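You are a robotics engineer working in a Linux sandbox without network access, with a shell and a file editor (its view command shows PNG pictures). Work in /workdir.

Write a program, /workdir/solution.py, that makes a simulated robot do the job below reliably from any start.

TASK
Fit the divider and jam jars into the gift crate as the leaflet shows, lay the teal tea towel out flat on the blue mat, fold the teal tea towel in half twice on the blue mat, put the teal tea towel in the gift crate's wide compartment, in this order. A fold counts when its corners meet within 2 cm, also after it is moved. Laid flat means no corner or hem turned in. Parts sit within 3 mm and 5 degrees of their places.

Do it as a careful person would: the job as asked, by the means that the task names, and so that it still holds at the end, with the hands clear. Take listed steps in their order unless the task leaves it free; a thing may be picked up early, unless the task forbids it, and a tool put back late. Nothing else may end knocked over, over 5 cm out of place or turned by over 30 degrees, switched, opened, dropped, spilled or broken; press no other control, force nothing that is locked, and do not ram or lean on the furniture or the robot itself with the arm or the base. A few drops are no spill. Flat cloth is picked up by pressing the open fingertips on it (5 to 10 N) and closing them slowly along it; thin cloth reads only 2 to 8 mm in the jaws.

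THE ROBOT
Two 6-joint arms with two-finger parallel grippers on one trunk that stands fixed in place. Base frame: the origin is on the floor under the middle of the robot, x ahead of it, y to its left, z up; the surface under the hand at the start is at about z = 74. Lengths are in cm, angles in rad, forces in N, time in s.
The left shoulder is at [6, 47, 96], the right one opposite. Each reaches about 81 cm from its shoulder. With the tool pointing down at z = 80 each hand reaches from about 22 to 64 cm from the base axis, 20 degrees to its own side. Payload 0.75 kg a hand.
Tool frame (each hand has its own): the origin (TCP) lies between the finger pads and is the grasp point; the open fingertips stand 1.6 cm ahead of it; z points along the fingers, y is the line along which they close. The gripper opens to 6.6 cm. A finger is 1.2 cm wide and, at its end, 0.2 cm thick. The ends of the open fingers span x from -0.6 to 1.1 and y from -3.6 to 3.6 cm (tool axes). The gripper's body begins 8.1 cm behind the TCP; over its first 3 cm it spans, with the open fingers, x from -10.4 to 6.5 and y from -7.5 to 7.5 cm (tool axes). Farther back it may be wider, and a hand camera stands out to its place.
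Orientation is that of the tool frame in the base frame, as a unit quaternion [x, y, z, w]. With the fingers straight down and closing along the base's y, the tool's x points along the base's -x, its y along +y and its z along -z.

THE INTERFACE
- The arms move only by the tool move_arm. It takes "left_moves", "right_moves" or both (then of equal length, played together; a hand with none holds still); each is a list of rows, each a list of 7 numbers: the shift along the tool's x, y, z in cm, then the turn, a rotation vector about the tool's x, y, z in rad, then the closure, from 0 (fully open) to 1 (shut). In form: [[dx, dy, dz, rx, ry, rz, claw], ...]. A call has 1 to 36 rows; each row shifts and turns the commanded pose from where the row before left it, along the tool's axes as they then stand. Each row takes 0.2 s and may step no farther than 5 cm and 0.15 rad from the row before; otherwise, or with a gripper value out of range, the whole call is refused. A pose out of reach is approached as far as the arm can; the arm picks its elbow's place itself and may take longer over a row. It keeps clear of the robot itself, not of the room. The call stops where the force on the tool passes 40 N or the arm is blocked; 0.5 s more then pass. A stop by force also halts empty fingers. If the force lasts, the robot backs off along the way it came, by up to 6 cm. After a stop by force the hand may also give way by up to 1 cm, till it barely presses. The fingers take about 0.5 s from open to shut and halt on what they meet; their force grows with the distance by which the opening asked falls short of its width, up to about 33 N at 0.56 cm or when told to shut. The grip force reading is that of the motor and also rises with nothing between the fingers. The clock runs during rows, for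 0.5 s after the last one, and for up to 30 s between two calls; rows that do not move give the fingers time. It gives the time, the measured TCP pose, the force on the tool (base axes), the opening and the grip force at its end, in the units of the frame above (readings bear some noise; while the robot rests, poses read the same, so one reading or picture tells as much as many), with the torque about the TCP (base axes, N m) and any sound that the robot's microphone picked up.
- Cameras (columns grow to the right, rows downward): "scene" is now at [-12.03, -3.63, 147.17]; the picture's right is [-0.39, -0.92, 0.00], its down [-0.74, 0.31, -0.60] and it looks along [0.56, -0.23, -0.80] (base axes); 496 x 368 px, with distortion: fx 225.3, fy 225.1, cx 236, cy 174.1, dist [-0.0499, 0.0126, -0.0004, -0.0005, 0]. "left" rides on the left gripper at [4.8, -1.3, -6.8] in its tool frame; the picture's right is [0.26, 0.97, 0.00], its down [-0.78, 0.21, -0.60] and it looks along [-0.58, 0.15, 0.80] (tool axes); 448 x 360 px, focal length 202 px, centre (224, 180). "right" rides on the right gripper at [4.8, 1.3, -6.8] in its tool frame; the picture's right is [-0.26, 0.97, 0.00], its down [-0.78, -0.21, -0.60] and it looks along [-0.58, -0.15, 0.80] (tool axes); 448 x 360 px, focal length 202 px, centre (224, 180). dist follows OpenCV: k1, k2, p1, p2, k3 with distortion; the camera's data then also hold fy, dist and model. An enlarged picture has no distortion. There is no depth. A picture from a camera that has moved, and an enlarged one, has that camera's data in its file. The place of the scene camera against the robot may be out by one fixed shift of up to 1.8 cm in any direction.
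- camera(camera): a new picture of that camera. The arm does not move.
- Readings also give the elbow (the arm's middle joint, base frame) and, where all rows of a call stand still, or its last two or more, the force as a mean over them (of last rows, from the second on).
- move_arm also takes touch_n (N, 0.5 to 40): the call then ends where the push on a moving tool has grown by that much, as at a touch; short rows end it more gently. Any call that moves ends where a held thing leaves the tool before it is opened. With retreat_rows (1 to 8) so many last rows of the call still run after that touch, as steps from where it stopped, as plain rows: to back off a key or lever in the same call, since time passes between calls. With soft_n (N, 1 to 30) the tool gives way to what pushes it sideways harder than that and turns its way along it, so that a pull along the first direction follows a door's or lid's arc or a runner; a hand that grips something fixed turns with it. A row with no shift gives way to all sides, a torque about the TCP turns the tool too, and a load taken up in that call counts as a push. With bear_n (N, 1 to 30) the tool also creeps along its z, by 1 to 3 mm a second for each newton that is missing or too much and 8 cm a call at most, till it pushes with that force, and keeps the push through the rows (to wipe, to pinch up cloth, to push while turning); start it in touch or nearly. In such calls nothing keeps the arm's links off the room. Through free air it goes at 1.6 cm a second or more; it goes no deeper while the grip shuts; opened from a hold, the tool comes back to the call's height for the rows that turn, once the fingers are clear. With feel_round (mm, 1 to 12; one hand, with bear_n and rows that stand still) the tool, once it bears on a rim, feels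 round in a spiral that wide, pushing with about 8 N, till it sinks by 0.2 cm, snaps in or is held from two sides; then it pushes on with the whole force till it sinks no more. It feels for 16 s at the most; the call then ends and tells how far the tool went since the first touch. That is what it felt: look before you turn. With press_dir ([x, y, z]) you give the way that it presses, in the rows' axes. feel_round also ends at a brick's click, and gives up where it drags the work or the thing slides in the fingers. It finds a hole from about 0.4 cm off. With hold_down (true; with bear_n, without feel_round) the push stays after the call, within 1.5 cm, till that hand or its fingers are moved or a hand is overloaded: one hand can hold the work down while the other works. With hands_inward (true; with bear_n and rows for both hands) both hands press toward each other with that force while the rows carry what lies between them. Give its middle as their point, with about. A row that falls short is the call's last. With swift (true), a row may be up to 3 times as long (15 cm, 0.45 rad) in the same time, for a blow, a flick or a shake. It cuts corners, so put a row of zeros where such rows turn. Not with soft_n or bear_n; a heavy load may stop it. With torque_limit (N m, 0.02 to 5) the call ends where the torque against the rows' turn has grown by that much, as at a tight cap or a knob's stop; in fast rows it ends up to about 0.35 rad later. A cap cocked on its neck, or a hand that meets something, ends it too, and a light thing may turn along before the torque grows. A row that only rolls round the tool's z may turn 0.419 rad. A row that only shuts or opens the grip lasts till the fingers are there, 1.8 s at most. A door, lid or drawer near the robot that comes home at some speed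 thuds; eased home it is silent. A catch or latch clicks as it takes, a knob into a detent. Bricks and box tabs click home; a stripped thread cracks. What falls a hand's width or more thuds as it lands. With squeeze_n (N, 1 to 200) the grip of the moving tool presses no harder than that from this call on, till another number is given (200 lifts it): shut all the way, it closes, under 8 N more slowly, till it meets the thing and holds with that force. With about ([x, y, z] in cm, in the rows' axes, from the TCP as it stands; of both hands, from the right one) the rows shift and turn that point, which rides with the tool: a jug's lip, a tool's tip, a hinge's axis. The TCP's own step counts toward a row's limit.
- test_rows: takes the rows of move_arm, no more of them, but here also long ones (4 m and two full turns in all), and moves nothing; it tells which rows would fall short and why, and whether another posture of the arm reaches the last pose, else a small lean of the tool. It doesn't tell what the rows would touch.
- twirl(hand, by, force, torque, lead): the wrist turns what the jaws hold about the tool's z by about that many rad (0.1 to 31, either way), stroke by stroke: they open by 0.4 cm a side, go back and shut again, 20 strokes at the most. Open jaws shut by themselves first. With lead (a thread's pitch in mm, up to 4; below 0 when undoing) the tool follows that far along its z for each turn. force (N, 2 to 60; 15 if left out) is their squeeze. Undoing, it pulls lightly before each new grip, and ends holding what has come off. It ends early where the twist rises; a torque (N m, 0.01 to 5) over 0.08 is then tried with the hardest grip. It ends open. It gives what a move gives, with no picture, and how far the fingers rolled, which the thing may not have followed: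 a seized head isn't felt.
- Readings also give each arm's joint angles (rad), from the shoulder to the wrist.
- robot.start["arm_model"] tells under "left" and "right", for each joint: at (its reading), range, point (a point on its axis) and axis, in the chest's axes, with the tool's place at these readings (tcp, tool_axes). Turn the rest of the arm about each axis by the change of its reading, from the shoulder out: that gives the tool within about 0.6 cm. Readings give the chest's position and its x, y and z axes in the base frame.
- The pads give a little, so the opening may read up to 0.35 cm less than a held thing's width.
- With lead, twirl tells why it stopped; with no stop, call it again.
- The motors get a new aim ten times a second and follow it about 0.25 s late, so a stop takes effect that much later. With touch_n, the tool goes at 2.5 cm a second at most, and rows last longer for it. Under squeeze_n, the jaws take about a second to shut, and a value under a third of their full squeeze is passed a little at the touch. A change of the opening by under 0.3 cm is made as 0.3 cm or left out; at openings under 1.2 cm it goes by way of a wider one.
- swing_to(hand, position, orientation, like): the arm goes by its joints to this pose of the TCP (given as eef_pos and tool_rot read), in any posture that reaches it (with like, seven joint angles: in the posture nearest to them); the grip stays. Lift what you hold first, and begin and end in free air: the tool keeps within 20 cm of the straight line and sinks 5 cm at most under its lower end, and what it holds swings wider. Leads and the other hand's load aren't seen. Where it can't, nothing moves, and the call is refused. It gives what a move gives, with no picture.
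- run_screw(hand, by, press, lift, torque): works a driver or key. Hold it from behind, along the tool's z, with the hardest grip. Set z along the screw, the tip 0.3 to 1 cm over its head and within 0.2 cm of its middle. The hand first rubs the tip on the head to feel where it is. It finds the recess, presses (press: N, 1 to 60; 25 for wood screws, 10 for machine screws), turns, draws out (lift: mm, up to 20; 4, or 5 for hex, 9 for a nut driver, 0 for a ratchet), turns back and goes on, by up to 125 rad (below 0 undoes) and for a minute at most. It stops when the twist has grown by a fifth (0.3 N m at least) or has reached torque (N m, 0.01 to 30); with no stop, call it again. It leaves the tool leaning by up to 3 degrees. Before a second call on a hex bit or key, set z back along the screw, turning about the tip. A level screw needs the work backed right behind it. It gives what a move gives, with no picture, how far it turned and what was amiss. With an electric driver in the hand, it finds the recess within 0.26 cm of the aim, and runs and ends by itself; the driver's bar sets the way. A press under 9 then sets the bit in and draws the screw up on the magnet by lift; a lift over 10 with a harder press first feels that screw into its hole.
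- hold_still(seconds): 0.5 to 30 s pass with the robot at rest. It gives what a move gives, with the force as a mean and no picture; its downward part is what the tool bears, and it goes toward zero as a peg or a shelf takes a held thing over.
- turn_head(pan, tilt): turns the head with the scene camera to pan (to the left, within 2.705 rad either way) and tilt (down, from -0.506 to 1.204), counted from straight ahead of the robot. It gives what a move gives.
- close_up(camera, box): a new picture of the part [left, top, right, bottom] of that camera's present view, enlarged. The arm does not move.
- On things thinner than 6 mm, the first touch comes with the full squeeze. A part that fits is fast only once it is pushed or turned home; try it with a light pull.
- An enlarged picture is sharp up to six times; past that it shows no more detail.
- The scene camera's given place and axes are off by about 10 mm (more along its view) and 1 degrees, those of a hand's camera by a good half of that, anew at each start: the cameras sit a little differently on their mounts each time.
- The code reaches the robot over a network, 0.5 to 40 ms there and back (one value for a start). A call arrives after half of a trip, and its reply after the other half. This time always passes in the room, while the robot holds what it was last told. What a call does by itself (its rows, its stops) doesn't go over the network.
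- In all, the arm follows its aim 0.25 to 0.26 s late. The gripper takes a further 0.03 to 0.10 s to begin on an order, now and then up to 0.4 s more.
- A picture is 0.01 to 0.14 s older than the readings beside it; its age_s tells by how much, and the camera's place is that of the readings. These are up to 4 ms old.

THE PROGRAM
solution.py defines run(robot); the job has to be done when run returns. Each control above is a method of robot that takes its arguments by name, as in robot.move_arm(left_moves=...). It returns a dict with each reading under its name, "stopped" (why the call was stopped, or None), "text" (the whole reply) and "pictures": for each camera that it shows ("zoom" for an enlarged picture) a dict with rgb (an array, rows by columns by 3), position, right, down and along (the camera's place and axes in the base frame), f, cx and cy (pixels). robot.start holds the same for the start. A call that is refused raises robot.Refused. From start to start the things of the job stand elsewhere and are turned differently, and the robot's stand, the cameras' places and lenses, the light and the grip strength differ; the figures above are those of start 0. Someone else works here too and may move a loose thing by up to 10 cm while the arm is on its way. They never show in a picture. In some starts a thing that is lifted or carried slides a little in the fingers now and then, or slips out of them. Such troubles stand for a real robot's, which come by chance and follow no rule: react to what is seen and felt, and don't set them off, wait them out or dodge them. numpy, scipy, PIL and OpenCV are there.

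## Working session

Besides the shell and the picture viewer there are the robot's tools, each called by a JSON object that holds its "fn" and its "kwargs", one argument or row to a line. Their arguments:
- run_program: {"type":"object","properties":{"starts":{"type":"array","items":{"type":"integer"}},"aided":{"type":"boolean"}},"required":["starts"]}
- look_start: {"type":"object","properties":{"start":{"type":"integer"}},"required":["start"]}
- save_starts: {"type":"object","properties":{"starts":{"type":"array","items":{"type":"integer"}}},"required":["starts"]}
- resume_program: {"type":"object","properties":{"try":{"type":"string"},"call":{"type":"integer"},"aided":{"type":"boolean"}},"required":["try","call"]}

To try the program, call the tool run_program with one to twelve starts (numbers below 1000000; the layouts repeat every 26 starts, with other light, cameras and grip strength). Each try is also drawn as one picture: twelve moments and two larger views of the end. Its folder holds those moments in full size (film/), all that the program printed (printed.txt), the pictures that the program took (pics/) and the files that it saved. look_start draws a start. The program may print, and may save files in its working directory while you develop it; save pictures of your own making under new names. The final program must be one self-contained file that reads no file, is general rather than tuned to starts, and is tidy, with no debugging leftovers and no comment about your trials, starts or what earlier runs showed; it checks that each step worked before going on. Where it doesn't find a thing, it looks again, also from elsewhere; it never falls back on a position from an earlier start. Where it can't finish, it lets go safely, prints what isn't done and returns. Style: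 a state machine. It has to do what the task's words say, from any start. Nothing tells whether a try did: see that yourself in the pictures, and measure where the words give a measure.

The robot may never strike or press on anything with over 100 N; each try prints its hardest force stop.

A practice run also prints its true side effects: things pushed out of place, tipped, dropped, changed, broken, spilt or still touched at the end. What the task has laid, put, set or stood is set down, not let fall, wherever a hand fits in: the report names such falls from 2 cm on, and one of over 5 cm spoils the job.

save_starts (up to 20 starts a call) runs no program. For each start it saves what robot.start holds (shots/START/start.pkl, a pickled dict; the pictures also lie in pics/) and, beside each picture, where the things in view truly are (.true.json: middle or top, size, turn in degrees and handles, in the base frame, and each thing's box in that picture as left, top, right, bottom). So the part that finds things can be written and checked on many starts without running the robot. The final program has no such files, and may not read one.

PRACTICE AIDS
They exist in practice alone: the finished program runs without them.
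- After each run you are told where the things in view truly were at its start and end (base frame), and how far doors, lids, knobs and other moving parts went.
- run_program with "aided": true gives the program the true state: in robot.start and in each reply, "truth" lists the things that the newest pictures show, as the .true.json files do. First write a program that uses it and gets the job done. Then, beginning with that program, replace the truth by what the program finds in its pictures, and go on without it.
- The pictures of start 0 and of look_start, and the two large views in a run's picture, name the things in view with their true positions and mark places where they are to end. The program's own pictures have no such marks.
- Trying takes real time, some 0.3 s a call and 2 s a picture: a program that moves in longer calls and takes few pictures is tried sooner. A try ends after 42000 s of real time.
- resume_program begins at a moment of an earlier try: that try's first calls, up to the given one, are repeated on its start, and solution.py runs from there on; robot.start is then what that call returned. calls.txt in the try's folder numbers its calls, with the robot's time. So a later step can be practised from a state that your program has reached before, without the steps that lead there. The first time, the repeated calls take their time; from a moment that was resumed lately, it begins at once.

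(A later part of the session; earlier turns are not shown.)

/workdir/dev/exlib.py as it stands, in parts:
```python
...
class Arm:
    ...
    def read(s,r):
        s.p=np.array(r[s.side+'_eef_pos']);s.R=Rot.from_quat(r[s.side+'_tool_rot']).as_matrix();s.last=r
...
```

```bash
cd /workdir && cat src/50_packer.py
```

```text
# ---------------------------------------------------------------- divider and jars

GRIP_DEPTH = 1.5
JAR_WIDTH, JAR_LIFT = 4.3, 8.0
CARRY_TOP = LID_TOP + JAR_LIFT
DIVIDER_TILT = -0.15
POCKET_SEARCH = ((0, 0), (-0.1, 0.1), (-0.1, -0.15), (-0.3, 0.15), (0.15, 0.15), (0.1, -0.3))


def divider_pose(x, y, foot, tilt):
    """The divider's top face when the middle of its foot is at this height and this far from its place."""
    return Pose([SLOT_X + x, y, foot], rot_y(tilt)) @ Pose(DIVIDER[2] * UP)


def in_slots(divider):
    return bool(divider and dist(divider.p, (SLOT_X, 0, DIVIDER_TOP)) < 0.4 and abs(divider.yaw) < 0.03)


def roll_of(divider):
    """How far the divider is tipped about its length."""
    return float(np.arctan2(-divider.R[2, 0], divider.R[2, 2]))


def level_axes(divider):
    return rot_z(heading(divider.R[:, 1]) - np.pi / 2)


def stands(lid):
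    return lid.tilt < 0.25 and abs(lid.p[2] - LID_TOP) < 0.4


def lies_on_floor(lid):
    return lid(-JAR_HEIGHT / 2 * UP)[2] < LYING_HEIGHT + 0.7 and np.all(np.abs(lid.p[:2]) < CRATE_HALF)


def way_off_walls(lid):
    """The shift that leaves room for the fingers round a lid in the wide compartment."""
    xy = lid(-LID_HEIGHT / 2 * UP)[:2] - [WIDE_X, 0]
    return np.clip(xy, 5 - WIDE_HALF, WIDE_HALF - 5) - xy


class Packer(Rig):
    """Fits the parts into the crate with the right hand. Their poses (top faces) are kept in the crate's frame."""

    def __init__(self, robot):
        super().__init__(robot)
        self.plan = self.crate = self.divider = self.held = self.origin = None
        self.lids, self.strays, self.divider_fitted = {}, [], False

    # -- looking

    def read_plan(self):
        self.park(self.right)
        for y in (-15, -40, 10, 35):
            self.plan = self.plan or read_leaflet(self.survey(self.mat + [30, y], (5, 30), (TABLE_Z, TABLE_Z + 22)))
        self.plan = self.plan or self.search(read_leaflet, self.mat + [30, -15], (5, 45), (TABLE_Z, TABLE_Z + 22))
        if not self.plan:
            raise Retry("the leaflet could not be read")

    def survey_crate(self):
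        """Finds the crate and its parts; what the head cannot make out is looked for from the hand."""
        self.park(self.right)
        guesses = self.search(guess_crate, np.array([48, -20]), (28, 55))
        if self.crate:
            guesses = [guess for guess in guesses if abs(wrap(guess.yaw - self.crate.yaw)) < np.pi / 4] + [self.crate]
        if not guesses:
            raise Retry("the crate is not in view")
        view = self.survey(guesses[0].p[:2], (23, 23), (TABLE_Z, TABLE_Z + LID_TOP))
        crate = fit_crate(view, guesses, 1.6, 0.35) or fit_crate(self.look_over(self.right, guesses[0].p[:2]), guesses, 1.6, 0.35)
        if crate is None:
            raise Retry("the crate could not be made out")
        lids, divider = find_lids(view, crate), crate @ self.divider if self.divider_fitted else None
        if divider is None or len(lids) < len(POCKETS):
            other = self.look_over(self.right, crate.p[:2])
            dbg('crate', 'second look' if divider else 'two views', list(lids), keep=(view, crate, other))  # DBG
            unmoved = {colour: crate @ lid for colour, lid in self.lids.items()
                       if any(shows_lid(picture, colour, crate @ lid) for picture in (view, other))}
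            lids, divider = reconciled(lids, unmoved, find_lids(other, crate)), divider or locate_divider((view, other), crate)
        self.crate, self.divider = crate, divider and between_walls(crate.inv() @ divider)
        self.lids = {colour: crate.inv() @ lid for colour, lid in lids.items()}
        if not self.sight_crate(view, 0.8) and not self.sight_crate(self.look_over(self.right, crate.p[:2]), 0.7):
            self.crate = None
            raise Retry("the crate could not be made out")
        self.lids = {colour: self.crate.inv() @ lid for colour, lid in lids.items()}

    def crate_in(self, view, least):
        for lid in self.lids.values():
            view.hide((self.crate @ lid)(JAR_BODY))
        if self.divider:
            view.hide((self.crate @ self.divider)(DIVIDER_BODY))
        return fit_crate(view, [self.crate], 0.8, least)

    def sight_crate(self, view, least=0.6):
        """Corrects the crate's pose from a picture; one from the hand makes it right for the arm's present posture."""
        crate = self.crate_in(view, least)
        self.crate = crate or self.crate
        return crate is not None

    def follow_crate(self):
        """Looks from the head, past the arm and what it holds, whether the crate has been shifted, and where to."""
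        xy, yaw = self.crate.p[:2], self.crate.yaw
        view = self.survey(xy, (28, 28))
        places = plan_points(xy, (11, 11), 0.5).reshape(-1, 2)
        guesses = [CRATE_EDGES.best_of(view, [level_pose(place, yaw + a) for place in places], 0.35)
                   for a in np.linspace(-0.15, 0.15, 7)]
        crate = fit_crate(view, guesses, 1.0, 0.4)
        if crate and dist(crate.p[:2], xy) > 0.6:
            self.crate = crate

    def look_round(self, xy, half):
        """Pictures of this place from the head and, from three sides, from the hand."""
        arm = self.right
        self.park(arm)
        views = [self.survey(xy, (half, half), (TABLE_Z, TABLE_Z + LID_TOP))]
        for yaw in heading(xy - arm.shoulder[:2]) + np.array([-2.0, 0, 2.0]):
            pose = arm.reach(at(xy - 5.5 * along(yaw), TABLE_Z + 15), yaw, 0.2 * along(yaw))
            if pose and self.is_clear(pose):
                self.go(arm, pose, opening=FULL_OPENING)
                views.append(self.look(arm))
        return views

    def sight_jar(self, colour):
        """Finds a jar that may have toppled."""
        views = self.look_round(self.crate.p[:2], 28)
        dbg('WIDE', colour, keep=views)  # DBG
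        near = find_spot(views, colour, self.crate.p, 26)
        views = self.look_round(near[:2], 15)
        spot = find_spot(views, colour, near, 8)
        for view, other in itertools.product(views, (self.crate @ self.lids[c] for c in self.lids if c != colour)):
            if dist(other.p[:2], view.pose.p[:2]) < dist(spot[:2], view.pose.p[:2]):
                view.hide(other(JAR_BODY))
        lid = locate_standing_jar(views, colour, spot, self.crate) or locate_toppled_jar(views, colour, spot, self.crate)
        dbg_jar(self, colour, near, lid, views)  # DBG
        if lid is None:
            raise Retry(f"the {colour} jar is not in view")
        lid = self.crate.inv() @ lid
        self.lids[colour] = Pose(at(lid.p, LID_TOP)) if stands(lid) else lid

    def sight_divider(self):
        """Finds the divider, which may have toppled. If it stands level, the finer fit to its edges is kept."""
        views = self.look_round(self.crate([SLOT_X / 2, 0, 0])[:2], 25)
        for view, lid in itertools.product(views, self.lids.values()):
            view.hide((self.crate @ lid)(JAR_BODY))
        divider = locate_toppled_divider(views, self.crate)
        dbg_div(self, divider, views)  # DBG
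        if divider is None:
            raise Retry("the divider is not in view")
        divider = self.crate.inv() @ divider
        if abs(roll_of(divider)) < 0.3:
            divider = divider @ Pose(-DIVIDER[2] / 2 * UP, rot_y(-roll_of(divider))) @ Pose(DIVIDER[2] / 2 * UP)
        if not self.divider or divider.tilt > 0.08 or dist(divider.p[::2], self.divider.p[::2]) > 1.2:
            self.divider = between_walls(divider)

    def place_of(self, colour):
        return Pose(at(POCKETS[self.plan.index(colour)], LID_TOP))

    def loose_jars(self):
        """The jars that are not in their pockets, the one nearest to the rack first; those not seen come last."""
        loose = [c for c in self.plan if c not in self.lids or dist(self.lids[c].p, self.place_of(c).p) > 0.8]
        return sorted(loose, key=lambda c: self.lids[c].p[0] if c in self.lids else np.inf)

    # -- holding

    def is_clear(self, pose):
        """Whether the gripper's body stays off the trunk, the crate with its jars, and the leaflet behind the mat."""
        body = pose(HAND_BODY)
        x, y, height = (self.crate.inv()(body)).T
        crate_top = np.select([np.abs(x - POCKETS[0, 0]) < LID_RADIUS + 1, np.abs(x - SLOT_X) < 2],
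                              [LID_TOP, DIVIDER_TOP], CRATE_RIM)
        for lid in self.lids.values():
            crate_top[np.hypot(x - lid.p[0], y - lid.p[1]) < LID_RADIUS + 1] = LID_TOP
        return not np.any((body[:, 0] < TRUNK_FRONT + 1) & (body[:, 2] < TRUNK_TOP + 0.8)
                          | (body[:, 0] > LEAFLET_FRONT + 0.4 * height) & (body[:, 1] < 21)
                          | (np.abs(x) < CRATE_HALF[0] + 1) & (np.abs(y) < CRATE_HALF[1] + 1) & (height < crate_top + 0.8))

    def grasp_for(self, places, turns):
        """The tool's pose against a part's top face that best reaches it at all these places; the fingers close
        across the crate, turned from that by one of `turns`."""
        options = []
        for yaw, lean in itertools.product(np.add.outer([-np.pi / 2, np.pi / 2], turns).ravel(), np.arange(-0.4, 0.41, 0.05)):
            R = pointing_down(yaw, lean * along(yaw))
            grasp = Pose(-GRIP_DEPTH * UP - FINGERTIP * R[:, 2], R)
            margin = min(self.right.margin(self.crate @ place @ grasp) for place in places)
            options.append((min(margin, 0.25) - 0.5 * abs(lean) - 0.1 * abs(np.cos(yaw)) + 0.01 * margin, margin, grasp))
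        _, margin, grasp = max(options, key=lambda option: option[0] - 10 * (option[1] < 0.02))
        if margin < 0.02:
            raise Retry("a part is out of reach")
        return grasp

    def approach(self, pose, opening, height=4.0):
        self.go(self.right, pose.raised(height + 4), pose.raised(height), opening=opening)
        return self.look(self.right)

    def take(self, part, grasp, width):
        """Grips the part whose top face is at this pose."""
        arm = self.right
        self.go(arm, (part @ grasp).raised(1.2), step=1.2)
        self.go(arm, part @ grasp, step=0.6)
        self.grip([arm], 0)
        dbg('take', arm.width, arm.pose.p - arm.goal.p)  # DBG
        if abs(arm.width - width) > 0.35:
            self.let_go(width + 1.2)
            raise Retry("the grip missed")
        self.held, self.origin = arm.pose.inv() @ part, self.crate.inv() @ part

    @property
    def carried(self):
        """The held part's pose in the crate's frame."""
        return self.crate.inv() @ self.right.pose @ self.held

    def check_hold(self):
        if self.right.width < 0.5:
            dbg('SLIP', self.carried.p)  # DBG
            self.held = None
            raise Retry("a part slipped out of the fingers")

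    def carry(self, *places, step, free=True):
        """Takes the held part through these poses."""
        self.go(self.right, *(self.crate @ place @ self.held.inv() for place in places), step=step, free=free)
        self.check_hold()

    def lift(self, top):
        self.carry(Pose(at(self.carried.p, top), self.carried.R), step=1.2)

    def sweep(self, place, way):
        """Slides the held part to this pose, pushing on along `way` while friction holds it back; gives the last aim."""
        for extra in np.arange(0.3, 1.31, 0.2):
            aim = place.shifted(np.multiply(way, extra))
            self.carry(aim, step=0.15, free=False)
            if (self.carried.p - place.p) @ way > -0.05:
                break
        dbg('sweep', extra, self.carried([0, 0, -4.8]) - [SLOT_X, 0, 0], self.right.force)  # DBG
        return aim

    def seat(self, force, lowest):
        """Presses the held part down for as long as it sinks, or to about `lowest`; gives its top's height."""
        for _ in range(8):
            before = self.carried.p[2]
            self.press(self.right, force, np.zeros((8, 3)), [0] * 8)
            self.check_hold()
            if self.carried.p[2] > before - 0.1 or self.carried.p[2] < lowest:
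                break
        return self.carried.p[2]

    def ease_off(self, height):
        self.jump(self.right, self.right.pose.raised(height))

    def let_go(self, opening):
        self.grip([self.right], opening, count=3, wait=1)
        self.held = None
        self.ease_off(0.8)
        self.go(self.right, self.right.pose.raised(6), step=1.5)

    def set_down(self, place, by_height):
        self.lift(by_height)
        self.carry(Pose(at(place.p, by_height), place.R), place.raised(1), step=1.5)
        self.seat(4, place.p[2] - 0.2)
        self.let_go(self.right.width + 1.2)

    def put_back(self):
        """Sets the held part down where it was taken from; the divider goes in askew, to clear the walls."""
        if self.right.width > 2:
            self.set_down(self.origin, CARRY_TOP)
        else:
            self.set_down(Pose(self.origin.p * [1, 0, 1], rot_z(0.2)), self.origin.p[2] + JAR_LIFT)

    # -- the divider

    def line_up(self, place):
        """Holds the divider at this pose and sights the crate from there, following it if it has been shifted."""
        for _ in range(3):
            self.lift(DIVIDER_TOP + 6.4)
            self.carry(place, step=1.0)
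            self.divider = self.carried
            if self.sight_crate(self.look(self.right), 0.5):
                dbg('lined up %.2f' % fit_crate.share)  # DBG
                return
            dbg('lost crate %.2f' % fit_crate.share)  # DBG
            self.follow_crate()
        raise Retry("the crate is not where it was")

    def insert_divider(self, side):
        """Lands the divider on the nearer posts, slides one end to its wall so that the other clears the rim,
        and sweeps the low edge across until it catches in both slots."""
        self.line_up(divider_pose(0.75, -0.15 * side, 6.5, DIVIDER_TILT))
        self.carry(divider_pose(0.75, -0.15 * side, 4.7, DIVIDER_TILT), step=0.4)
        posts = self.seat(5, DIVIDER_TOP + 2) - DIVIDER[2]
        dbg('landed', self.carried([0, 0, -4.8]) - [SLOT_X, 0, 0])  # DBG
        self.ease_off(0.2)
        aim = self.sweep(divider_pose(0.7, 0.25 * side, posts - 0.05, DIVIDER_TILT), [0, side, 0])
        self.carry(aim.raised(-0.4), step=0.15, free=False)
        foot = self.carried.p[2] - DIVIDER[2]
        dbg('sweep drop %.2f' % (posts - foot))  # DBG
        seated = foot > posts - 0.75 and self.sweep_into_slots(min(posts, foot))
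        dbg('seated', seated, self.carried.p)  # DBG
        if not seated:
            self.loosen_divider()
            self.level_divider()
        return seated

    def sweep_into_slots(self, foot):
        self.carry(divider_pose(0.6, 0, foot - 0.4, DIVIDER_TILT), step=0.15, free=False)
        self.sweep(divider_pose(-0.25, 0, foot - 0.6, DIVIDER_TILT), [-1, 0, 0])
        self.carry(divider_pose(-0.4, 0, foot - 1.0, 0), divider_pose(-0.15, 0, foot - 1.4, 0), step=0.15, free=False)
        return self.seat(5, DIVIDER_TOP - 0.3) < DIVIDER_TOP + 0.7

    def loosen_divider(self):
        """A divider that has wedged crooked would hoist the crate; it works loose under a short, steady pull."""
        self.ease_off(0.5)
        self.carry(self.carried.raised(1.5), step=0.3, free=False)
        self.note(self.robot.hold_still(seconds=4))

    def level_divider(self):
        """Presses the divider on the crate's end wall, which levels it if it has turned in the fingers."""
        ledge = divider_pose(CRATE_WALL / 2 - CRATE_HALF[0] - SLOT_X, 0, CRATE_RIM, 0)
        self.lift(ledge.p[2] + 3.5)
        self.carry(ledge.raised(3.5), step=1.0)
        self.carry(ledge.raised(0.6), step=0.4, free=False)
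        self.seat(5, ledge.p[2] - 0.5)
        dbg('levelled', self.carried.p - ledge.p)  # DBG
        self.ease_off(0.5)

    def take_standing_divider(self, grasp):
        view = self.approach(self.crate @ self.divider @ grasp, 3.2, 5.5)
        if not shows_divider(view, self.crate @ self.divider) or not self.sight_crate(view):
            raise Retry("the divider is not where it was")
        self.take(self.crate @ self.divider, grasp, DIVIDER[0] - 0.1)

    def fit_divider(self):
        grasp = self.grasp_for([Pose(self.divider.p, level_axes(self.divider)), divider_pose(0, 0, CRATE_FLOOR, 0),
                                divider_pose(0, 0, 7, DIVIDER_TILT)], [0.0])
        if self.divider.tilt < 1:
            self.take_standing_divider(grasp)
        else:
            self.take_lying_divider(grasp)
            self.regrip_divider(grasp)
        self.held = Pose(self.held.p * [1, 0, 1], grasp.R.T)
        if not any(self.insert_divider(side) for side in (1, -1) * 2):
            raise Retry("the divider does not go into its slots")
        self.let_go(2.6)

    # -- the jars

    def lid_offset(self, view, colour):
        """How much higher than reckoned the held lid shows in the hand's picture."""
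        reckoned = self.right.pose @ self.held
        lid = fit_lid(view, colour, reckoned, np.outer(np.arange(-1.6, 0.8, 0.1), UP), (0.02, 0.1, 0.3))
        dbg('held', lid and (self.right.pose.inv() @ lid).p, '%.2f' % fit_lid.share, keep=lid is None and (view, self.crate))  # DBG
        return lid and lid.p[2] - reckoned.p[2]

    def follow_slide(self, colour, offset):
        """Looks whether the jar has slid down in the fingers since its lid had this offset, and allows for that."""
        view = self.look(self.right)
        now = self.lid_offset(view, colour)
        if None not in (now, offset) and now < offset - 0.35:
            dbg('SLIDE %.2f' % (now - offset))  # DBG
            self.held = self.held @ Pose((now - offset) * UP)
        return view

    def insert_jar(self, colour, aim, offset):
        """Lowers the jar onto its pocket and presses lightly; if it stays on the rim it is lifted again."""
        self.carry(aim.raised(3.6), step=1.0)
        view = self.follow_slide(colour, offset)
        view.hide((self.right.pose @ self.held)(JAR_BODY))
        if not self.crate_in(view, 0.25) and not self.crate_in(self.survey(self.crate.p[:2], (23, 23)), 0.3):
            raise Retry("the crate is not where it was")
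        self.carry(aim.raised(2.8), step=0.4)
        self.carry(aim.raised(1.7), step=0.3, free=False)
        dbg('over', self.carried([0, 0, -6.8]) - at(self.place_of(colour).p, 0.6))  # DBG
        seated = self.seat(3, LID_TOP) < LID_TOP + 0.6
        if not seated:
            self.ease_off(0.6)
            self.lift(LID_TOP + 4.4)
        dbg('jar', seated)  # DBG
        return seated

    def fit_jar(self, colour):
        place, lid = self.place_of(colour), self.lids[colour]
        grasp = self.grasp_for([pose.raised(h) for pose in (lid, place) for h in (0, JAR_LIFT)], np.arange(-3, 4) * np.pi / 16)
        if not self.sight_crate(self.approach(self.crate @ place @ grasp, 5.8)):
            raise Retry("the crate is not where it was")
        lid = standing_lid(self.approach(self.crate @ lid @ grasp, 5.8), colour, self.crate @ lid, 0.9, 0.05)
        if lid is None:
            raise Retry(f"the {colour} jar is not where it was")
        self.take(lid, grasp, JAR_WIDTH)
        del self.lids[colour]
        offset = self.lid_offset(self.look(self.right), colour)
        self.lift(CARRY_TOP)
        self.carry(place.raised(JAR_LIFT), step=2.5)
        self.follow_slide(colour, offset)
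        if not any(self.insert_jar(colour, place.shifted(at(xy, 0)), offset) for xy in POCKET_SEARCH):
            raise Retry(f"the {colour} jar does not go into its pocket")
        self.lids[colour] = place
        self.let_go(5.3)

    # -- a jar that has toppled

    def drag_off_walls(self, colour):
        """Sets the fingertips astride the lying jar and slides it toward the compartment's middle."""
        arm, lid = self.right, self.crate @ self.lids[colour]
        top, shift = at(lid(-JAR_HEIGHT / 2 * UP), TABLE_Z + 5.8), self.crate.R @ at(way_off_walls(self.lids[colour]), 0)
        poses = [arm.reach(top, heading(side * lid.R[:, 2]), level=True) for side in (-1, 1)]
        if not any(poses):
            raise Retry(f"the {colour} jar is out of reach")
        pose = max(filter(None, poses), key=arm.margin)
        self.go(arm, pose.raised(8), opening=2.8)
        self.go(arm, pose, step=1.0)
        self.press(arm, 3, np.r_[np.zeros((8, 3)), np.linspace(0, shift + 1.2 * unit(shift), 12)], [2.8] * 20)
        self.ease_off(1.5)

    def free_spots(self, colour):
        """Places in the wide compartment for this jar to stand, the roomiest first."""
        def room(xy):
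            return min([dist(xy, lid(-depth * UP)[:2]) for other, lid in self.lids.items() if other != colour
                        for depth in (1, 5)], default=9)

        spots = plan_points((WIDE_X, 0), (6, 9), 3).reshape(-1, 2)
        return sorted((xy for xy in spots if room(xy) > 6.5), key=lambda xy: 0.1 * dist(xy, (WIDE_X, 0)) - min(room(xy), 9))

    def righting(self, colour):
        """A grasp on the toppled jar's lid and a place for it, such that the hand leans least at both ends. If the
        hand cannot lean far enough to stand it up, the place is one where it lies across the arm's direction."""
        def fits(place, grasp):
            pose = self.crate @ place @ grasp
            return (min(self.right.margin(pose.raised(h)) for h in (0, CARRY_TOP - place.p[2])) > 0.08
                    and all(self.is_clear(pose @ Pose(-back * UP)) for back in (0, 3, 6)))

        lid, spots = self.lids[colour], self.free_spots(colour)
        any_way = heading(lid.R[:, 2]) + np.array(sorted(np.linspace(-3, 3, 17), key=abs))
        crosswise = heading(self.crate.inv()(self.right.shoulder)) + np.array([-1.2, 1.2, -1.6, 1.6, -0.8, 0.8])
        for tilt, height, yaws in ((0, 3.4, any_way), (0.2, 3.6, any_way), (np.pi / 2, 2.2, crosswise)):
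            leans = sorted(np.arange(0, 2.2 if tilt > 1 else 1.25, 0.05), key=lambda lean: abs(2 * lean - lid.tilt - tilt))
            for R in (pointing_down(side, (lean, 0)) for lean in leans for side in (0, np.pi)):
                grasp = Pose(-LID_HEIGHT / 2 * UP - 0.5 * R[:, 2], R)
                for xy, yaw in itertools.product(spots, yaws) if fits(lid, grasp) else ():
                    place = Pose(at(xy, CRATE_FLOOR + height), rot_z(yaw) @ rot_y(tilt)) @ Pose(JAR_HEIGHT / 2 * UP)
                    if fits(place, grasp):
                        dbg('righting', tilt, R[:, 2], xy)  # DBG
                        return grasp, place
        raise Retry(f"the {colour} jar cannot be stood up")

    def stand_up(self, colour):
        grasp, place = self.righting(colour)
        lid = self.crate @ self.lids.pop(colour)
        above = (lid @ grasp).raised(TABLE_Z + CARRY_TOP - lid.p[2])
        self.go(self.right, above, opening=5.6)
        self.take(lid, grasp, JAR_WIDTH)
        self.origin = place
        self.put_back()

    # -- the divider when it has toppled

    def room_beside_divider(self, y):
        return min([dist(self.divider([0, y, -2])[:2], lid.p[:2]) for lid in self.lids.values()] + [8])

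    def gap_between_jars(self):
        """The place along the divider, near its middle, that is farthest from the jars."""
        return max(np.arange(-6, 6.1, 0.25), key=lambda y: self.room_beside_divider(y) - 0.15 * abs(y))

    def standing_divider(self):
        """The divider's pose when stood on its foot, clear of the jars."""
        foot = self.divider(-DIVIDER[2] * UP)
        foot[0] = min([foot[0]] + [lid.p[0] - 5.6 for lid in self.lids.values()])
        return between_walls(Pose(foot + DIVIDER[2] * UP, level_axes(self.divider)))

    def right_divider(self):
        """Grips the leaning divider by its faces, which turns it square to the fingers, and stands it on its foot."""
        hold, roll = Pose([0, self.gap_between_jars(), -2.1]), np.clip(roll_of(self.divider), -0.5, 0.35)
        squared = Pose(self.divider(hold.p), level_axes(self.divider) @ rot_y(roll)) @ Pose(GRIP_DEPTH * UP)
        standing = self.standing_divider() @ hold @ Pose(GRIP_DEPTH * UP)
        grasp = self.grasp_for([squared, squared.raised(6), standing], [0.0])
        self.go(self.right, (self.crate @ squared @ grasp).raised(7), opening=5.0)
        self.take(self.crate @ squared, grasp, DIVIDER[0] - 0.1)
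        self.carry(standing.raised(0.3), step=0.4, free=False)
        self.seat(4, standing.p[2] - 1.2)
        self.let_go(2.6)

    def take_lying_divider(self, grasp):
        """Lifts the divider by its edges; the held frame is then its middle, with z across its faces."""
        y = self.gap_between_jars()
        middle = Pose(self.divider([0, y, -DIVIDER[2] / 2]), level_axes(self.divider))
        middle.p[2] = max(middle.p[2], CRATE_FLOOR + DIVIDER[0] / 2)
        hold = middle.raised(GRIP_DEPTH - min(1.2, middle.p[2] - CRATE_FLOOR - 0.3))
        self.sight_crate(self.approach(self.crate @ hold @ grasp, 6.2, 8.5))
        self.take(self.crate @ hold, grasp, DIVIDER[2] - 0.1)
        self.held = self.held @ hold.inv() @ middle @ Pose([0, -y, 0])
        self.origin = self.carried
        self.lift(CARRY_TOP)

    def regrip_divider(self, grasp):
        """The left hand takes the divider's end, gives it a quarter turn and hands it back, to be held by its faces."""
        left, right = self.arms
        sloping = Pose([34, 0, TABLE_Z + 17], turn([0.6, 0, 0]))
        half_turn = np.pi * (grasp.R[1, 0] > 0)
        middle = sloping @ Pose(R=rot_z(half_turn))
        end = sloping @ Pose([0, DIVIDER[1] / 2 - 1.2, 0], turn([np.pi / 2, 0, 0]) @ rot_z(np.pi))
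        self.carry(self.crate.inv() @ middle.raised(3), self.crate.inv() @ middle, step=2.0)
        try:
            self.go(left, end @ Pose(-8 * UP), opening=5.0)
            self.go(left, end, step=1.0)
            self.grip([left], 0)
            dbg('PIV left', left.width, left.force, right.force)  # DBG
            if abs(left.width - DIVIDER[0]) > 0.5:
                raise Retry("the grip missed")
            in_left = left.pose.inv()(right.pose(self.held.p)) * [1, 0, 1]
            self.grip([right], FULL_OPENING, count=3, wait=1)
            self.held = None
            self.go(right, right.pose @ Pose(-6 * UP), middle @ Pose(7 * UP) @ grasp, step=1.5)
            self.go(left, end @ Pose(R=rot_z(half_turn - np.pi / 2)), step=1.5)
            self.take(Pose(left.pose(in_left), middle.R) @ Pose(DIVIDER[2] / 2 * UP), grasp, DIVIDER[0] - 0.1)
            dbg('PIV', in_left, left.pose(in_left), grasp.R[:, 2])  # DBG
            self.origin = self.standing_divider()
        finally:
            if not self.held:
                self.go(left, Pose(at(left.pose.p, TABLE_Z + 5), left.pose.R), step=1.0, free=False)
            self.grip([left], 5.0, count=3, wait=1)
            self.go(left, left.pose @ Pose(-6 * UP), step=1.5)
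            self.park(left)
        self.carry(divider_pose(0.75, 0, 11, 0), step=2.0)
```

```bash
cd /workdir && sed -n 140,200p runs/280_start88/dbg.txt | cut -c1-200; grep -n "SLOT_X\b.*=\|DIVIDER =\|CRATE_HALF =\|CRATE_WALL\b.*=\|POST" src/40_crate_vision.py | head -20; sed -n 1,40p src/40_crate_vision.py; grep -n "true div" -B12 -A6 dev/*.py | head -80; ls runs/280_start88 runs/280_start88/pics | head -70
```

```text
  true div [-7.62 -0.12  6.1 ] 9 reckoned [-7.61 -0.56  5.91]
landed [ 0.32 -0.58  3.53]
sweep 0.7 [1.08 0.22 3.64] [-5.3  6.2  4.2]
sweep drop -0.07
sweep 0.5 [-0.23 -0.02  2.98] [-20.4   4.4   5.7]
  true div [-7.68 -0.05  3.  ] 1 reckoned [-8.21 -0.37  2.77]
seated True [-8.13 -0.32  5.17]
STATE check_crate 406
SNAP 406 call 406
crate two views ['red', 'yellow', 'green', 'purple', 'pink']
divider at [[array([-7.68, -0.08,  5.4 ,  0.  ]), array([-7.73, -0.31,  5.4 ,  0.  ])], [array([-5.26, -0.52,  7.4 ,  0.  ]), array([-6.6 ,  1.07,  7.4 ,  0.  ])], [array([-3.81, -0.78,  8.61,  0.  ])
STATE place_jars 412
SNAP 412 call 412
114:CRATE_HALF = np.array([14.75, 14.2])
115:CRATE_WALL, CRATE_FLOOR, CRATE_RIM = 0.7, 0.6, 4.2
119:SLOT_X, POST_TOP = -7.6, 3.8
121:DIVIDER = np.array([1.2, 26.8, 4.8])
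125:WOOD, WOOD_AND_DIVIDER = (40, 19, 0.22), (27, 32, 0.22)
347:    pairs = [[find_divider(view, crate, foot + DIVIDER[2]) for view in views] for foot in (CRATE_FLOOR, RACK_TOP, POST_TOP)]


# ---------------------------------------------------------------- edge models

class Edges:
    """Points on a thing's edges, each with its tangent, the way to its inner side and the colour that side gains."""

    def __init__(self, parts, channels=lambda rgb: rgb):
        self.points, self.tangents, self.normals, self.colours = (np.concatenate(c) for c in zip(*parts))
        self.channels = channels

    @staticmethod
    def line(a, b, normal, colour, count=45):
        return (np.linspace(a, b, count), *(np.tile(v, (count, 1)) for v in (unit(np.subtract(b, a)), normal, colour)))

    @staticmethod
    def arc(centre, radius, outward, colour, angles=np.arange(0, 2 * np.pi, np.pi / 12)):
        spokes = at(along(angles).T, 0)
        return centre + radius * spokes, np.cross(UP, spokes), outward * spokes, np.tile(colour, (len(angles), 1))

    def best_of(self, view, poses, gap):
        """The one of these poses at which the colours `gap` cm to either side of the edges differ the most."""
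        image = self.channels(cv2.GaussianBlur(view.rgb, (0, 0), 1.0))
        inner, outer = (view.project(np.array([pose(self.points + d * self.normals) for pose in poses]))
                        for d in (gap, -gap))
        gain = np.sum((view.sample(image, inner) - view.sample(image, outer)) * self.colours, axis=-1)
        return poses[np.sum(np.tanh(gain / 50) * view.sees(inner) * view.sees(outer), axis=1).argmax()]

    def match(self, view, pose, reach):
        """For the points in view: the strongest edge within `reach` pixels, the way across it, and its strength."""
        pixels = view.project(pose(self.points))
        tangent, normal = (view.project(pose(self.points + 0.05 * v)) - pixels for v in (self.tangents, self.normals))
        way = across(unit(tangent).T).T
        way *= np.sign(np.sum(way * normal, axis=1))[:, None]
        steps = np.arange(-reach - 1, reach + 1.01, 0.5)
        track = pixels[:, None] + steps[:, None] * way[:, None]
        profile = view.sample(self.channels(cv2.GaussianBlur(view.rgb, (0, 0), 0.7)), track)
        gain = np.einsum("nsc,nc->ns", profile[:, 2:] - profile[:, :-2], self.colours)
        best = np.clip((gain * np.exp(-0.5 * (steps[1:-1] / reach) ** 2)).argmax(axis=1), 1, len(steps) - 4)
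        before, peak, after = (gain[np.arange(len(best)), best + k] for k in (-1, 0, 1))
dev/tw.py-73-NAMES=dict(red='strawberry',yellow='quince',green='gooseberry',pink='rhubarb',purple='blackberry')
dev/tw.py-74-def dbg_jar(g,colour,near,lid,views):
dev/tw.py-75-    t=g.robot.thing(NAMES[colour]) if g.robot.start.get('truth') else None
dev/tw.py-76-    dbg('JAR',colour,len(views),'near',g.crate.inv()(near).round(1),lid and (g.crate.inv()(lid.p).round(1),round(np.degrees(lid.tilt))),'true',t and (g.crate.inv()(t['centre']).round(1),t['tilt'],lid and (lid([0,0,-3.4])-t['centre']).round(1)),keep=(near,g.crate,t,*views))
dev/tw.py-77-def dbg_div(g,D,views):
dev/tw.py-78-    t=g.robot.thing('divider') if g.robot.start.get('truth') else None; L=D and g.crate.inv()@D
dev/tw.py-79-    dbg('DIV',g.robot.n,D and (L([0,0,-2.4]).round(1),round(np.degrees(np.arctan2(L.R[0,2],L.R[2,2]))),L.R[[0,2],1].round(2),round(locate_toppled_divider.dbg[1])),'true',t and (g.crate.inv()(t['centre']).round(1),t['tilt']),keep=(g.crate,t,*views))
dev/tw.py-80-_seat=Packer.seat
dev/tw.py-81-def _seat2(g,*a):
dev/tw.py-82-    h=_seat(g,*a)
dev/tw.py-83-    if g.right.width<2 and g.robot.start.get('truth') and not getattr(g,'divider_fitted',0):
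dev/tw.py-84-        t,c=g.robot.thing('divider'),g.robot.thing('gift crate')
dev/tw.py:85:        if t and c: dbg('  true div',level_pose(c['centre'][:2],np.radians(c['yaw'])).inv()(t['centre']).round(2),t['tilt'],'reckoned',g.carried([0,0,-2.4]).round(2))
dev/tw.py-86-    return h
dev/tw.py-87-Packer.seat=_seat2
runs/280_start88:
calls.txt
dbg.txt
film
film.png
keep.pkl
log.pkl
pics
printed.txt
snap_0.pkl
snap_174.pkl
snap_180.pkl
snap_188.pkl
snap_308.pkl
snap_314.pkl
snap_322.pkl
snap_406.pkl
snap_412.pkl
snap_42.pkl
snap_44.pkl
snap_50.pkl
solution.py

runs/280_start88/pics:
000_left.json
000_left.png
000_right.json
000_right.png
000_scene.json
000_scene.png
004_scene.json
004_scene.png
005_zoom.json
005_zoom.png
007_left.json
007_left.png
010_left.json
010_left.png
012_left.json
012_left.png
014_left.json
014_left.png
017_left.json
017_left.png
019_left.json
019_left.png
022_left.json
022_left.png
024_left.json
024_left.png
026_left.json
026_left.png
030_right.json
030_right.png
033_right.json
033_right.png
035_right.json
035_right.png
037_right.json
037_right.png
040_right.json
040_right.png
042_right.json
042_right.png
045_right.json
045_right.png
047_right.json
047_right.png
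049_right.json
049_right.png
```

```bash
cd /workdir && sed -n 108,135p src/40_crate_vision.py; ls runs/280_start88/pics | grep png | tr '\n' ' '; sed -n 185,260p runs/280_start88/calls.txt | cut -c1-170
```

```text
    return (np.abs(wrap(h - np.radians(hue))) < np.radians(spread)) & (s > saturation) & (v > 50)


# ---------------------------------------------------------------- the crate

# In the crate's own frame x leads from the rack of jars to the wide compartment.
CRATE_HALF = np.array([14.75, 14.2])
CRATE_WALL, CRATE_FLOOR, CRATE_RIM = 0.7, 0.6, 4.2
RACK_TOP, RACK_EDGE = 2.6, -8.3
POCKET_RADIUS = 2.4
POCKETS = np.array([[-11.15, 5.3 * k] for k in range(-2, 3)])
SLOT_X, POST_TOP = -7.6, 3.8
WIDE_X, WIDE_HALF = 3.55, np.array([10.55, 13.5])
DIVIDER = np.array([1.2, 26.8, 4.8])
LID_RADIUS, LID_HEIGHT, JAR_HEIGHT = 2.06, 1.3, 6.8
LID_TOP, DIVIDER_TOP = CRATE_FLOOR + JAR_HEIGHT, CRATE_FLOOR + DIVIDER[2]
LYING_HEIGHT = CRATE_FLOOR + 2.2
WOOD, WOOD_AND_DIVIDER = (40, 19, 0.22), (27, 32, 0.22)
DARK_WOOD = (14, 9, 0.4)
LID_COLOURS = {"red": lambda r, g, b: r - np.maximum(g, b) - 2 * np.abs(g - b),
               "yellow": lambda r, g, b: g - b - 1.5 * np.abs(r - g),
               "green": lambda r, g, b: g - np.maximum(r, b),
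               "purple": lambda r, g, b: 2 * np.minimum(b - r, r - g),
               "pink": lambda r, g, b: 1.5 * (np.minimum(r, b) - g) - 4 * np.maximum(b - np.minimum(r + 5, 1.55 * g), 0)}
LID_PURITY = {"red": 0.35, "yellow": 0.15, "green": 0.18, "purple": 0.15, "pink": 0.08}


def likeness(rgb, colour):
000_left.png 000_right.png 000_scene.png 004_scene.png 005_zoom.png 007_left.png 010_left.png 012_left.png 014_left.png 017_left.png 019_left.png 022_left.png 024_left.png 026_left.png 030_right.png 033_right.png 035_right.png 037_right.png 040_right.png 042_right.png 045_right.png 047_right.png 049_right.png 053_zoom.png 055_zoom.png 056_zoom.png 058_right.png 062_right.png 070_right.png 087_zoom.png 092_zoom.png 100_zoom.png 103_right.png 119_zoom.png 124_zoom.png 132_zoom.png 135_right.png 136_zoom.png 140_right.png 154_zoom.png 158_zoom.png 167_zoom.png 171_right.png 184_zoom.png 189_zoom.png 197_zoom.png 198_zoom.png 207_zoom.png 208_zoom.png 211_right.png 214_zoom.png 216_right.png 218_right.png 221_right.png 223_right.png 229_right.png 244_zoom.png 248_zoom.png 255_zoom.png 259_right.png 273_zoom.png 277_zoom.png 284_zoom.png 288_right.png 301_zoom.png 305_zoom.png 312_zoom.png 315_right.png 329_zoom.png 334_zoom.png 341_zoom.png 342_zoom.png 352_zoom.png 353_zoom.png 355_right.png 358_zoom.png 360_right.png 362_right.png 364_right.png 366_right.png 373_right.png 385_zoom.png 390_zoom.png 397_zoom.png 400_right.png 416_zoom.png 420_zoom.png 429_zoom.png 432_right.png 455_zoom.png 456_zoom.png 458_right.png 185 304.2 s move_arm
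186 304.3 s camera
187 308.6 s move_arm
188 308.6 s camera
189 312.2 s move_arm
190 312.2 s camera
191 313.6 s move_arm
192 314.6 s move_arm
193 315.5 s move_arm
194 316.8 s move_arm
195 318.6 s move_arm
196 318.6 s camera
197 320.2 s move_arm
198 322.4 s move_arm
199 324.5 s move_arm
200 325.3 s swing_to
201 327.0 s move_arm
202 328.3 s move_arm
203 329.9 s move_arm
204 332.0 s move_arm
205 333.3 s move_arm
206 338.4 s move_arm
207 340.6 s move_arm
208 342.7 s move_arm
209 342.7 s close_up
210 343.5 s swing_to
211 345.1 s move_arm
212 349.6 s hold_still
213 349.6 s close_up
214 350.7 s move_arm
215 352.7 s move_arm
216 354.6 s move_arm
217 356.7 s move_arm
218 358.9 s move_arm
219 359.7 s swing_to
220 359.7 s close_up
221 360.6 s move_arm
222 362.7 s move_arm
223 362.8 s camera
224 364.4 s move_arm
225 366.5 s move_arm
226 368.6 s move_arm
227 369.4 s swing_to
228 371.0 s move_arm
229 372.5 s move_arm
230 374.2 s move_arm
231 376.2 s move_arm
232 377.7 s move_arm
233 380.0 s move_arm
234 384.8 s move_arm
235 386.9 s move_arm
236 386.9 s close_up
237 387.7 s swing_to
238 389.2 s move_arm
239 393.8 s hold_still
240 393.8 s close_up
241 394.9 s move_arm
242 396.9 s move_arm
243 398.8 s move_arm
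244 400.9 s move_arm
245 403.1 s move_arm
246 403.9 s swing_to
247 403.9 s close_up
248 404.8 s move_arm
249 407.0 s move_arm
250 407.0 s camera
251 408.8 s move_arm
252 410.9 s move_arm
253 413.0 s move_arm
254 413.8 s swing_to
255 415.8 s move_arm
256 417.1 s move_arm
257 418.6 s move_arm
258 420.8 s move_arm
259 425.9 s move_arm
260 428.0 s move_arm
```

View /workdir/runs/280_start88/film.png

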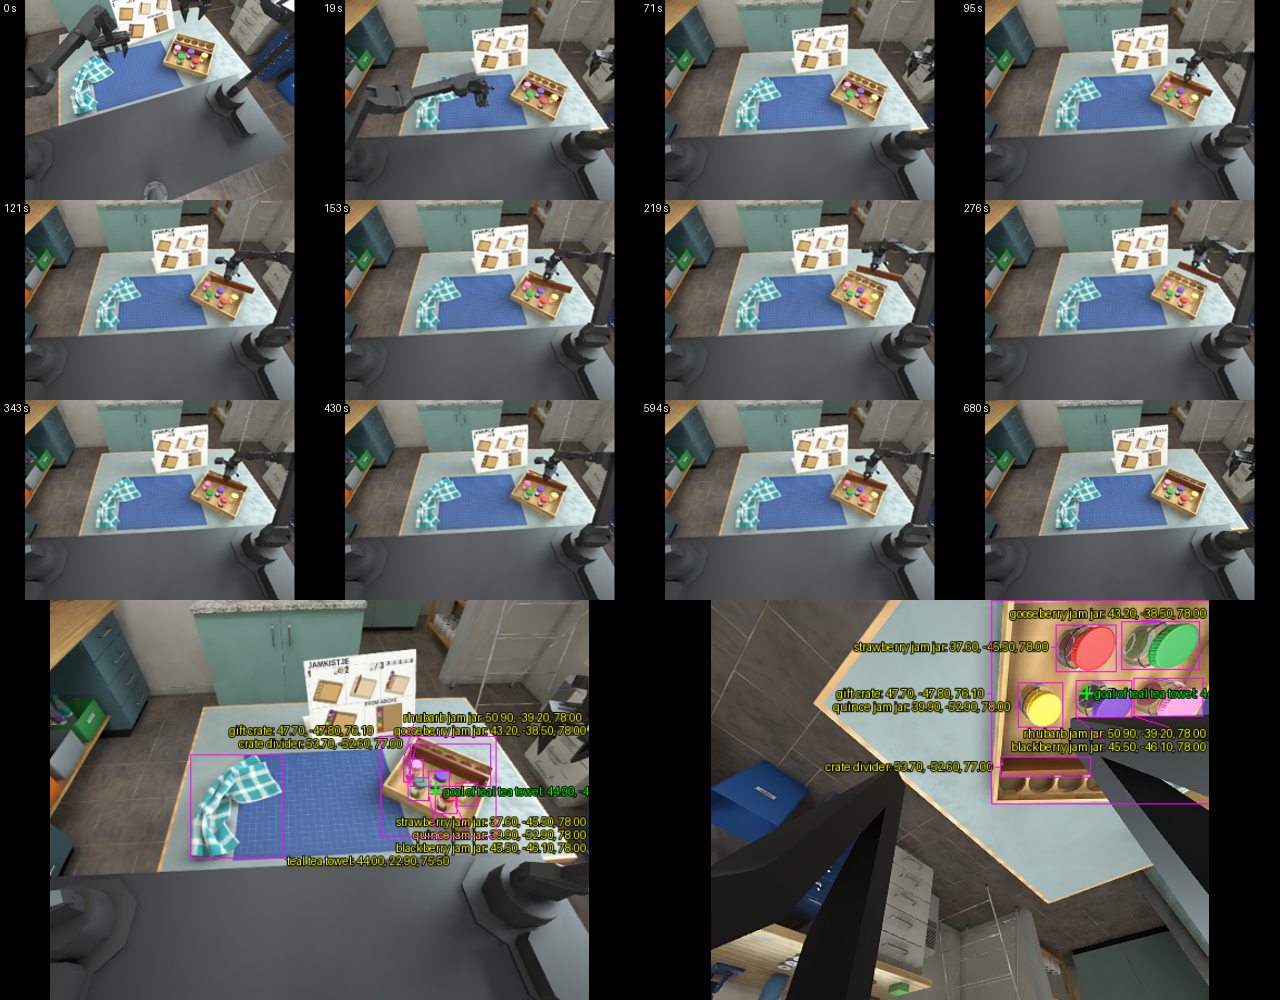

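```bash
cd /workdir && cat dev/fc.py 2>/dev/null | head -50; ls dev; python3 - <<'E'
import glob,re
import numpy as np
for f in sorted(glob.glob('runs/*/dbg.txt'),key=lambda s:int(s.split('/')[1].split('_')[0])):
    n=int(f.split('/')[1].split('_')[0])
    if n<200: continue
    t=open(f).read()
    s=''.join('T' if m=='True' else 'F' for m in re.findall(r'^seated (True|False)',t,re.M))
    b=[]
    for m in re.finditer(r'true div \[([^\]]*)\] (\d+) reckoned \[([^\]]*)\]\nlanded',t):
        a=np.array(m[1].split(),float); r=np.array(m[3].split(),float); b.append(round(float(a[1]-r[1]),2))
    if s and (s!='T' or b): print(f.split('/')[1],s,b[:6])
E
```

```text
class T(Job):
    n=0; until='place_jars'
    def tr(self,tag):
        self.survey(self.crate.p[:2], (28, 28)); c,d=self.robot.thing('gift crate'),self.robot.thing('divider')
        print(tag, c and (c['centre'],c['tilt']), d and (d['centre'][2],d['tilt']), end=' | ')
    def line_up(self, place):
        self.n+=1
        if self.n==3: self.crate=self.crate @ Pose([3.5,1.5,0])
        super().line_up(place)
        if self.n<3: self.crate=self.crate @ Pose([SLOT_X,0,0],rot_z(0.045*(-1)**self.n)) @ Pose([-SLOT_X,0,0])
    def loosen_divider(self):
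        self.tr('\nstuck'); super().loosen_divider(); self.tr('loosened')
    def level_divider(self):
        super().level_divider(); self.tr('levelled')
def run(robot):
    T(_Log(robot)).work()
__pycache__
ba1.py
ba2.py
both.sh
calls.py
cat.py
cl.py
cl_old.py
cl_old2.py
cmp9.py
cmp9b.py
core_old.py
cp1.py
cp2.py
crop.py
cv.py
d1.py
d2.py
d3.py
ds.sh
dv.py
e1.py
e10.py
e11.py
e12.py
e13.py
e14.py
e15.py
e16.py
e17.py
e18.py
e19.py
e2.py
e20.py
e21.py
e22.py
e23.py
e24.py
e25.py
e26.py
e27.py
e28.py
e29.py
e3.py
e30.py
e31.py
e32.py
e33.py
e34.py
e35.py
e36.py
e37.py
e38.py
e39.py
e4.py
e40.py
e41.py
e42.py
e43.py
e44.py
e45.py
e46.py
e47.py
e48.py
e49.py
e5.py
e50.py
e51.py
e52.py
e53.py
e54.py
e55.py
e56.py
e57.py
e58.py
e59.py
e6.py
e60.py
e61.py
e62.py
e63.py
e64.py
e65.py
e66.py
e67.py
e68.py
e69.py
e7.py
e70.py
e8.py
e9.py
ed.py
ends.py
exlib.py
f2.sh
f3.sh
f4.py
f5.py
f6.py
fc.py
fc2.py
final.sh
fr.py
full.py
g1.py
g2.py
g3.py
hd.py
hs.py
hs2.py
hv.py
hy.py
js.py
judge.py
jv.py
jy.py
k1.py
kin0.py
last.sh
lay.py
logwrap.py
m.py
m2.py
mk.sh
of2.py
off.py
oh.py
p1.py
p2.py
pk.py
pk2.py
ps.py
r1.py
r8.sh
res.py
rib.py
rp.py
s.sh
sc.py
showlog.py
sl.py
sp.py
st.sh
sum.sh
tk.py
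ts.sh
tv.py
tw.py
txt.py
u1.py
u2.py
u3.py
u4.py
u5.py
u6.py
u7.py
u8.py
util.py
wd.py
wd2.py
210_start15 FT []
215_start35 FT []
232_start3 FFFFFT []
233_start32 T [0.14]
234_start7 FT [-0.08, -0.04]
235_start2 T [-0.12]
236_start41 T [-0.06]
237_start20 T [0.07]
237_start524 T [0.18]
237_start9 T [0.23]
237_start17 T [-0.02]
237_start23 T [-0.14]
237_start12 T [-0.06]
237_start5 T [0.06]
238_start45 FT [-0.1, 0.09]
238_start42 T [-0.07]
238_start40 T [-0.01]
238_start39 T [-0.01]
238_start50 T [0.02]
238_start33 T [0.04]
238_start46 T [0.03]
238_start44 T [0.01]
238_start47 T [0.01]
238_start51 T [-0.02]
238_start49 T [-0.01]
238_start43 T [-0.02]
249_start58 T [-0.08]
249_start60 T [0.1]
249_start62 T [0.03]
249_start56 T [0.02]
249_start54 T [-0.07]
249_start53 T [-0.12]
249_start57 T [0.05]
249_start52 T [-0.08]
249_start63 T [0.0]
249_start55 T [-0.04]
249_start61 T [0.01]
249_start59 T [0.01]
253_start68 T [-0.07]
253_start69 T [0.03]
253_start67 T [-0.09]
253_start65 T [-0.01]
253_start71 T [-0.02]
253_start70 T [-0.11]
253_start73 T [0.0]
253_start64 T [-0.05]
253_start74 T [0.04]
253_start66 T [0.0]
253_start75 T [0.02]
253_start72 T [0.04]
263_start83 T [0.06]
263_start77 T [-0.02]
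263_start86 T [0.08]
263_start82 T [-0.06]
263_start80 T [-0.09]
263_start87 T [0.04]
263_start78 T [-0.03]
263_start76 T [-0.03]
263_start84 T [-0.08]
263_start85 T [0.04]
263_start81 T [0.0]
263_start79 T [-0.04]
269_start524 T [0.05]
269_start209 T [-0.06]
269_start91 T [-0.08]
269_start88 FFFFFT [3.59, 3.59, 3.51, 3.54, 0.37, 0.46]
269_start92 T [-0.1]
269_start96 FFT [-0.07, 0.24, 0.04]
269_start4003 T [0.03]
269_start89 T [0.14]
269_start90 T [-0.05]
269_start95 T [0.04]
269_start94 T [-0.03]
269_start93 T [-0.21]
280_start132 T [-0.09]
280_start7 T [0.04]
280_start88 FFFFFFFFFFT [3.64, 3.67, 3.59, 3.62, 0.39, 0.55]
280_start3 T [-0.02]
280_start41 T [-0.06]
```

```bash
cd /workdir && cat dev/ps.py | head -30; python3 dev/ps.py 280_start88 3 1 056 058 062 070 087 229
```

```text
import sys,glob
from PIL import Image,ImageDraw
run,cols,sc=sys.argv[1],int(sys.argv[2]),float(sys.argv[3])
fs=[glob.glob(f'/workdir/runs/{run}/pics/{int(n):03d}_*.png')[0] for n in sys.argv[4:]]
W,H=int(448*sc),int(350*sc)
S=Image.new('RGB',(cols*W,((len(fs)+cols-1)//cols)*H))
for i,f in enumerate(fs):
    im=Image.open(f).convert('RGB').resize((W,H),Image.LANCZOS); ImageDraw.Draw(im).text((3,3),f.split('/')[-1],fill=(255,255,0)); S.paste(im,(i%cols*W,i//cols*H))
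S.save('/workdir/tmp/m.png')
```

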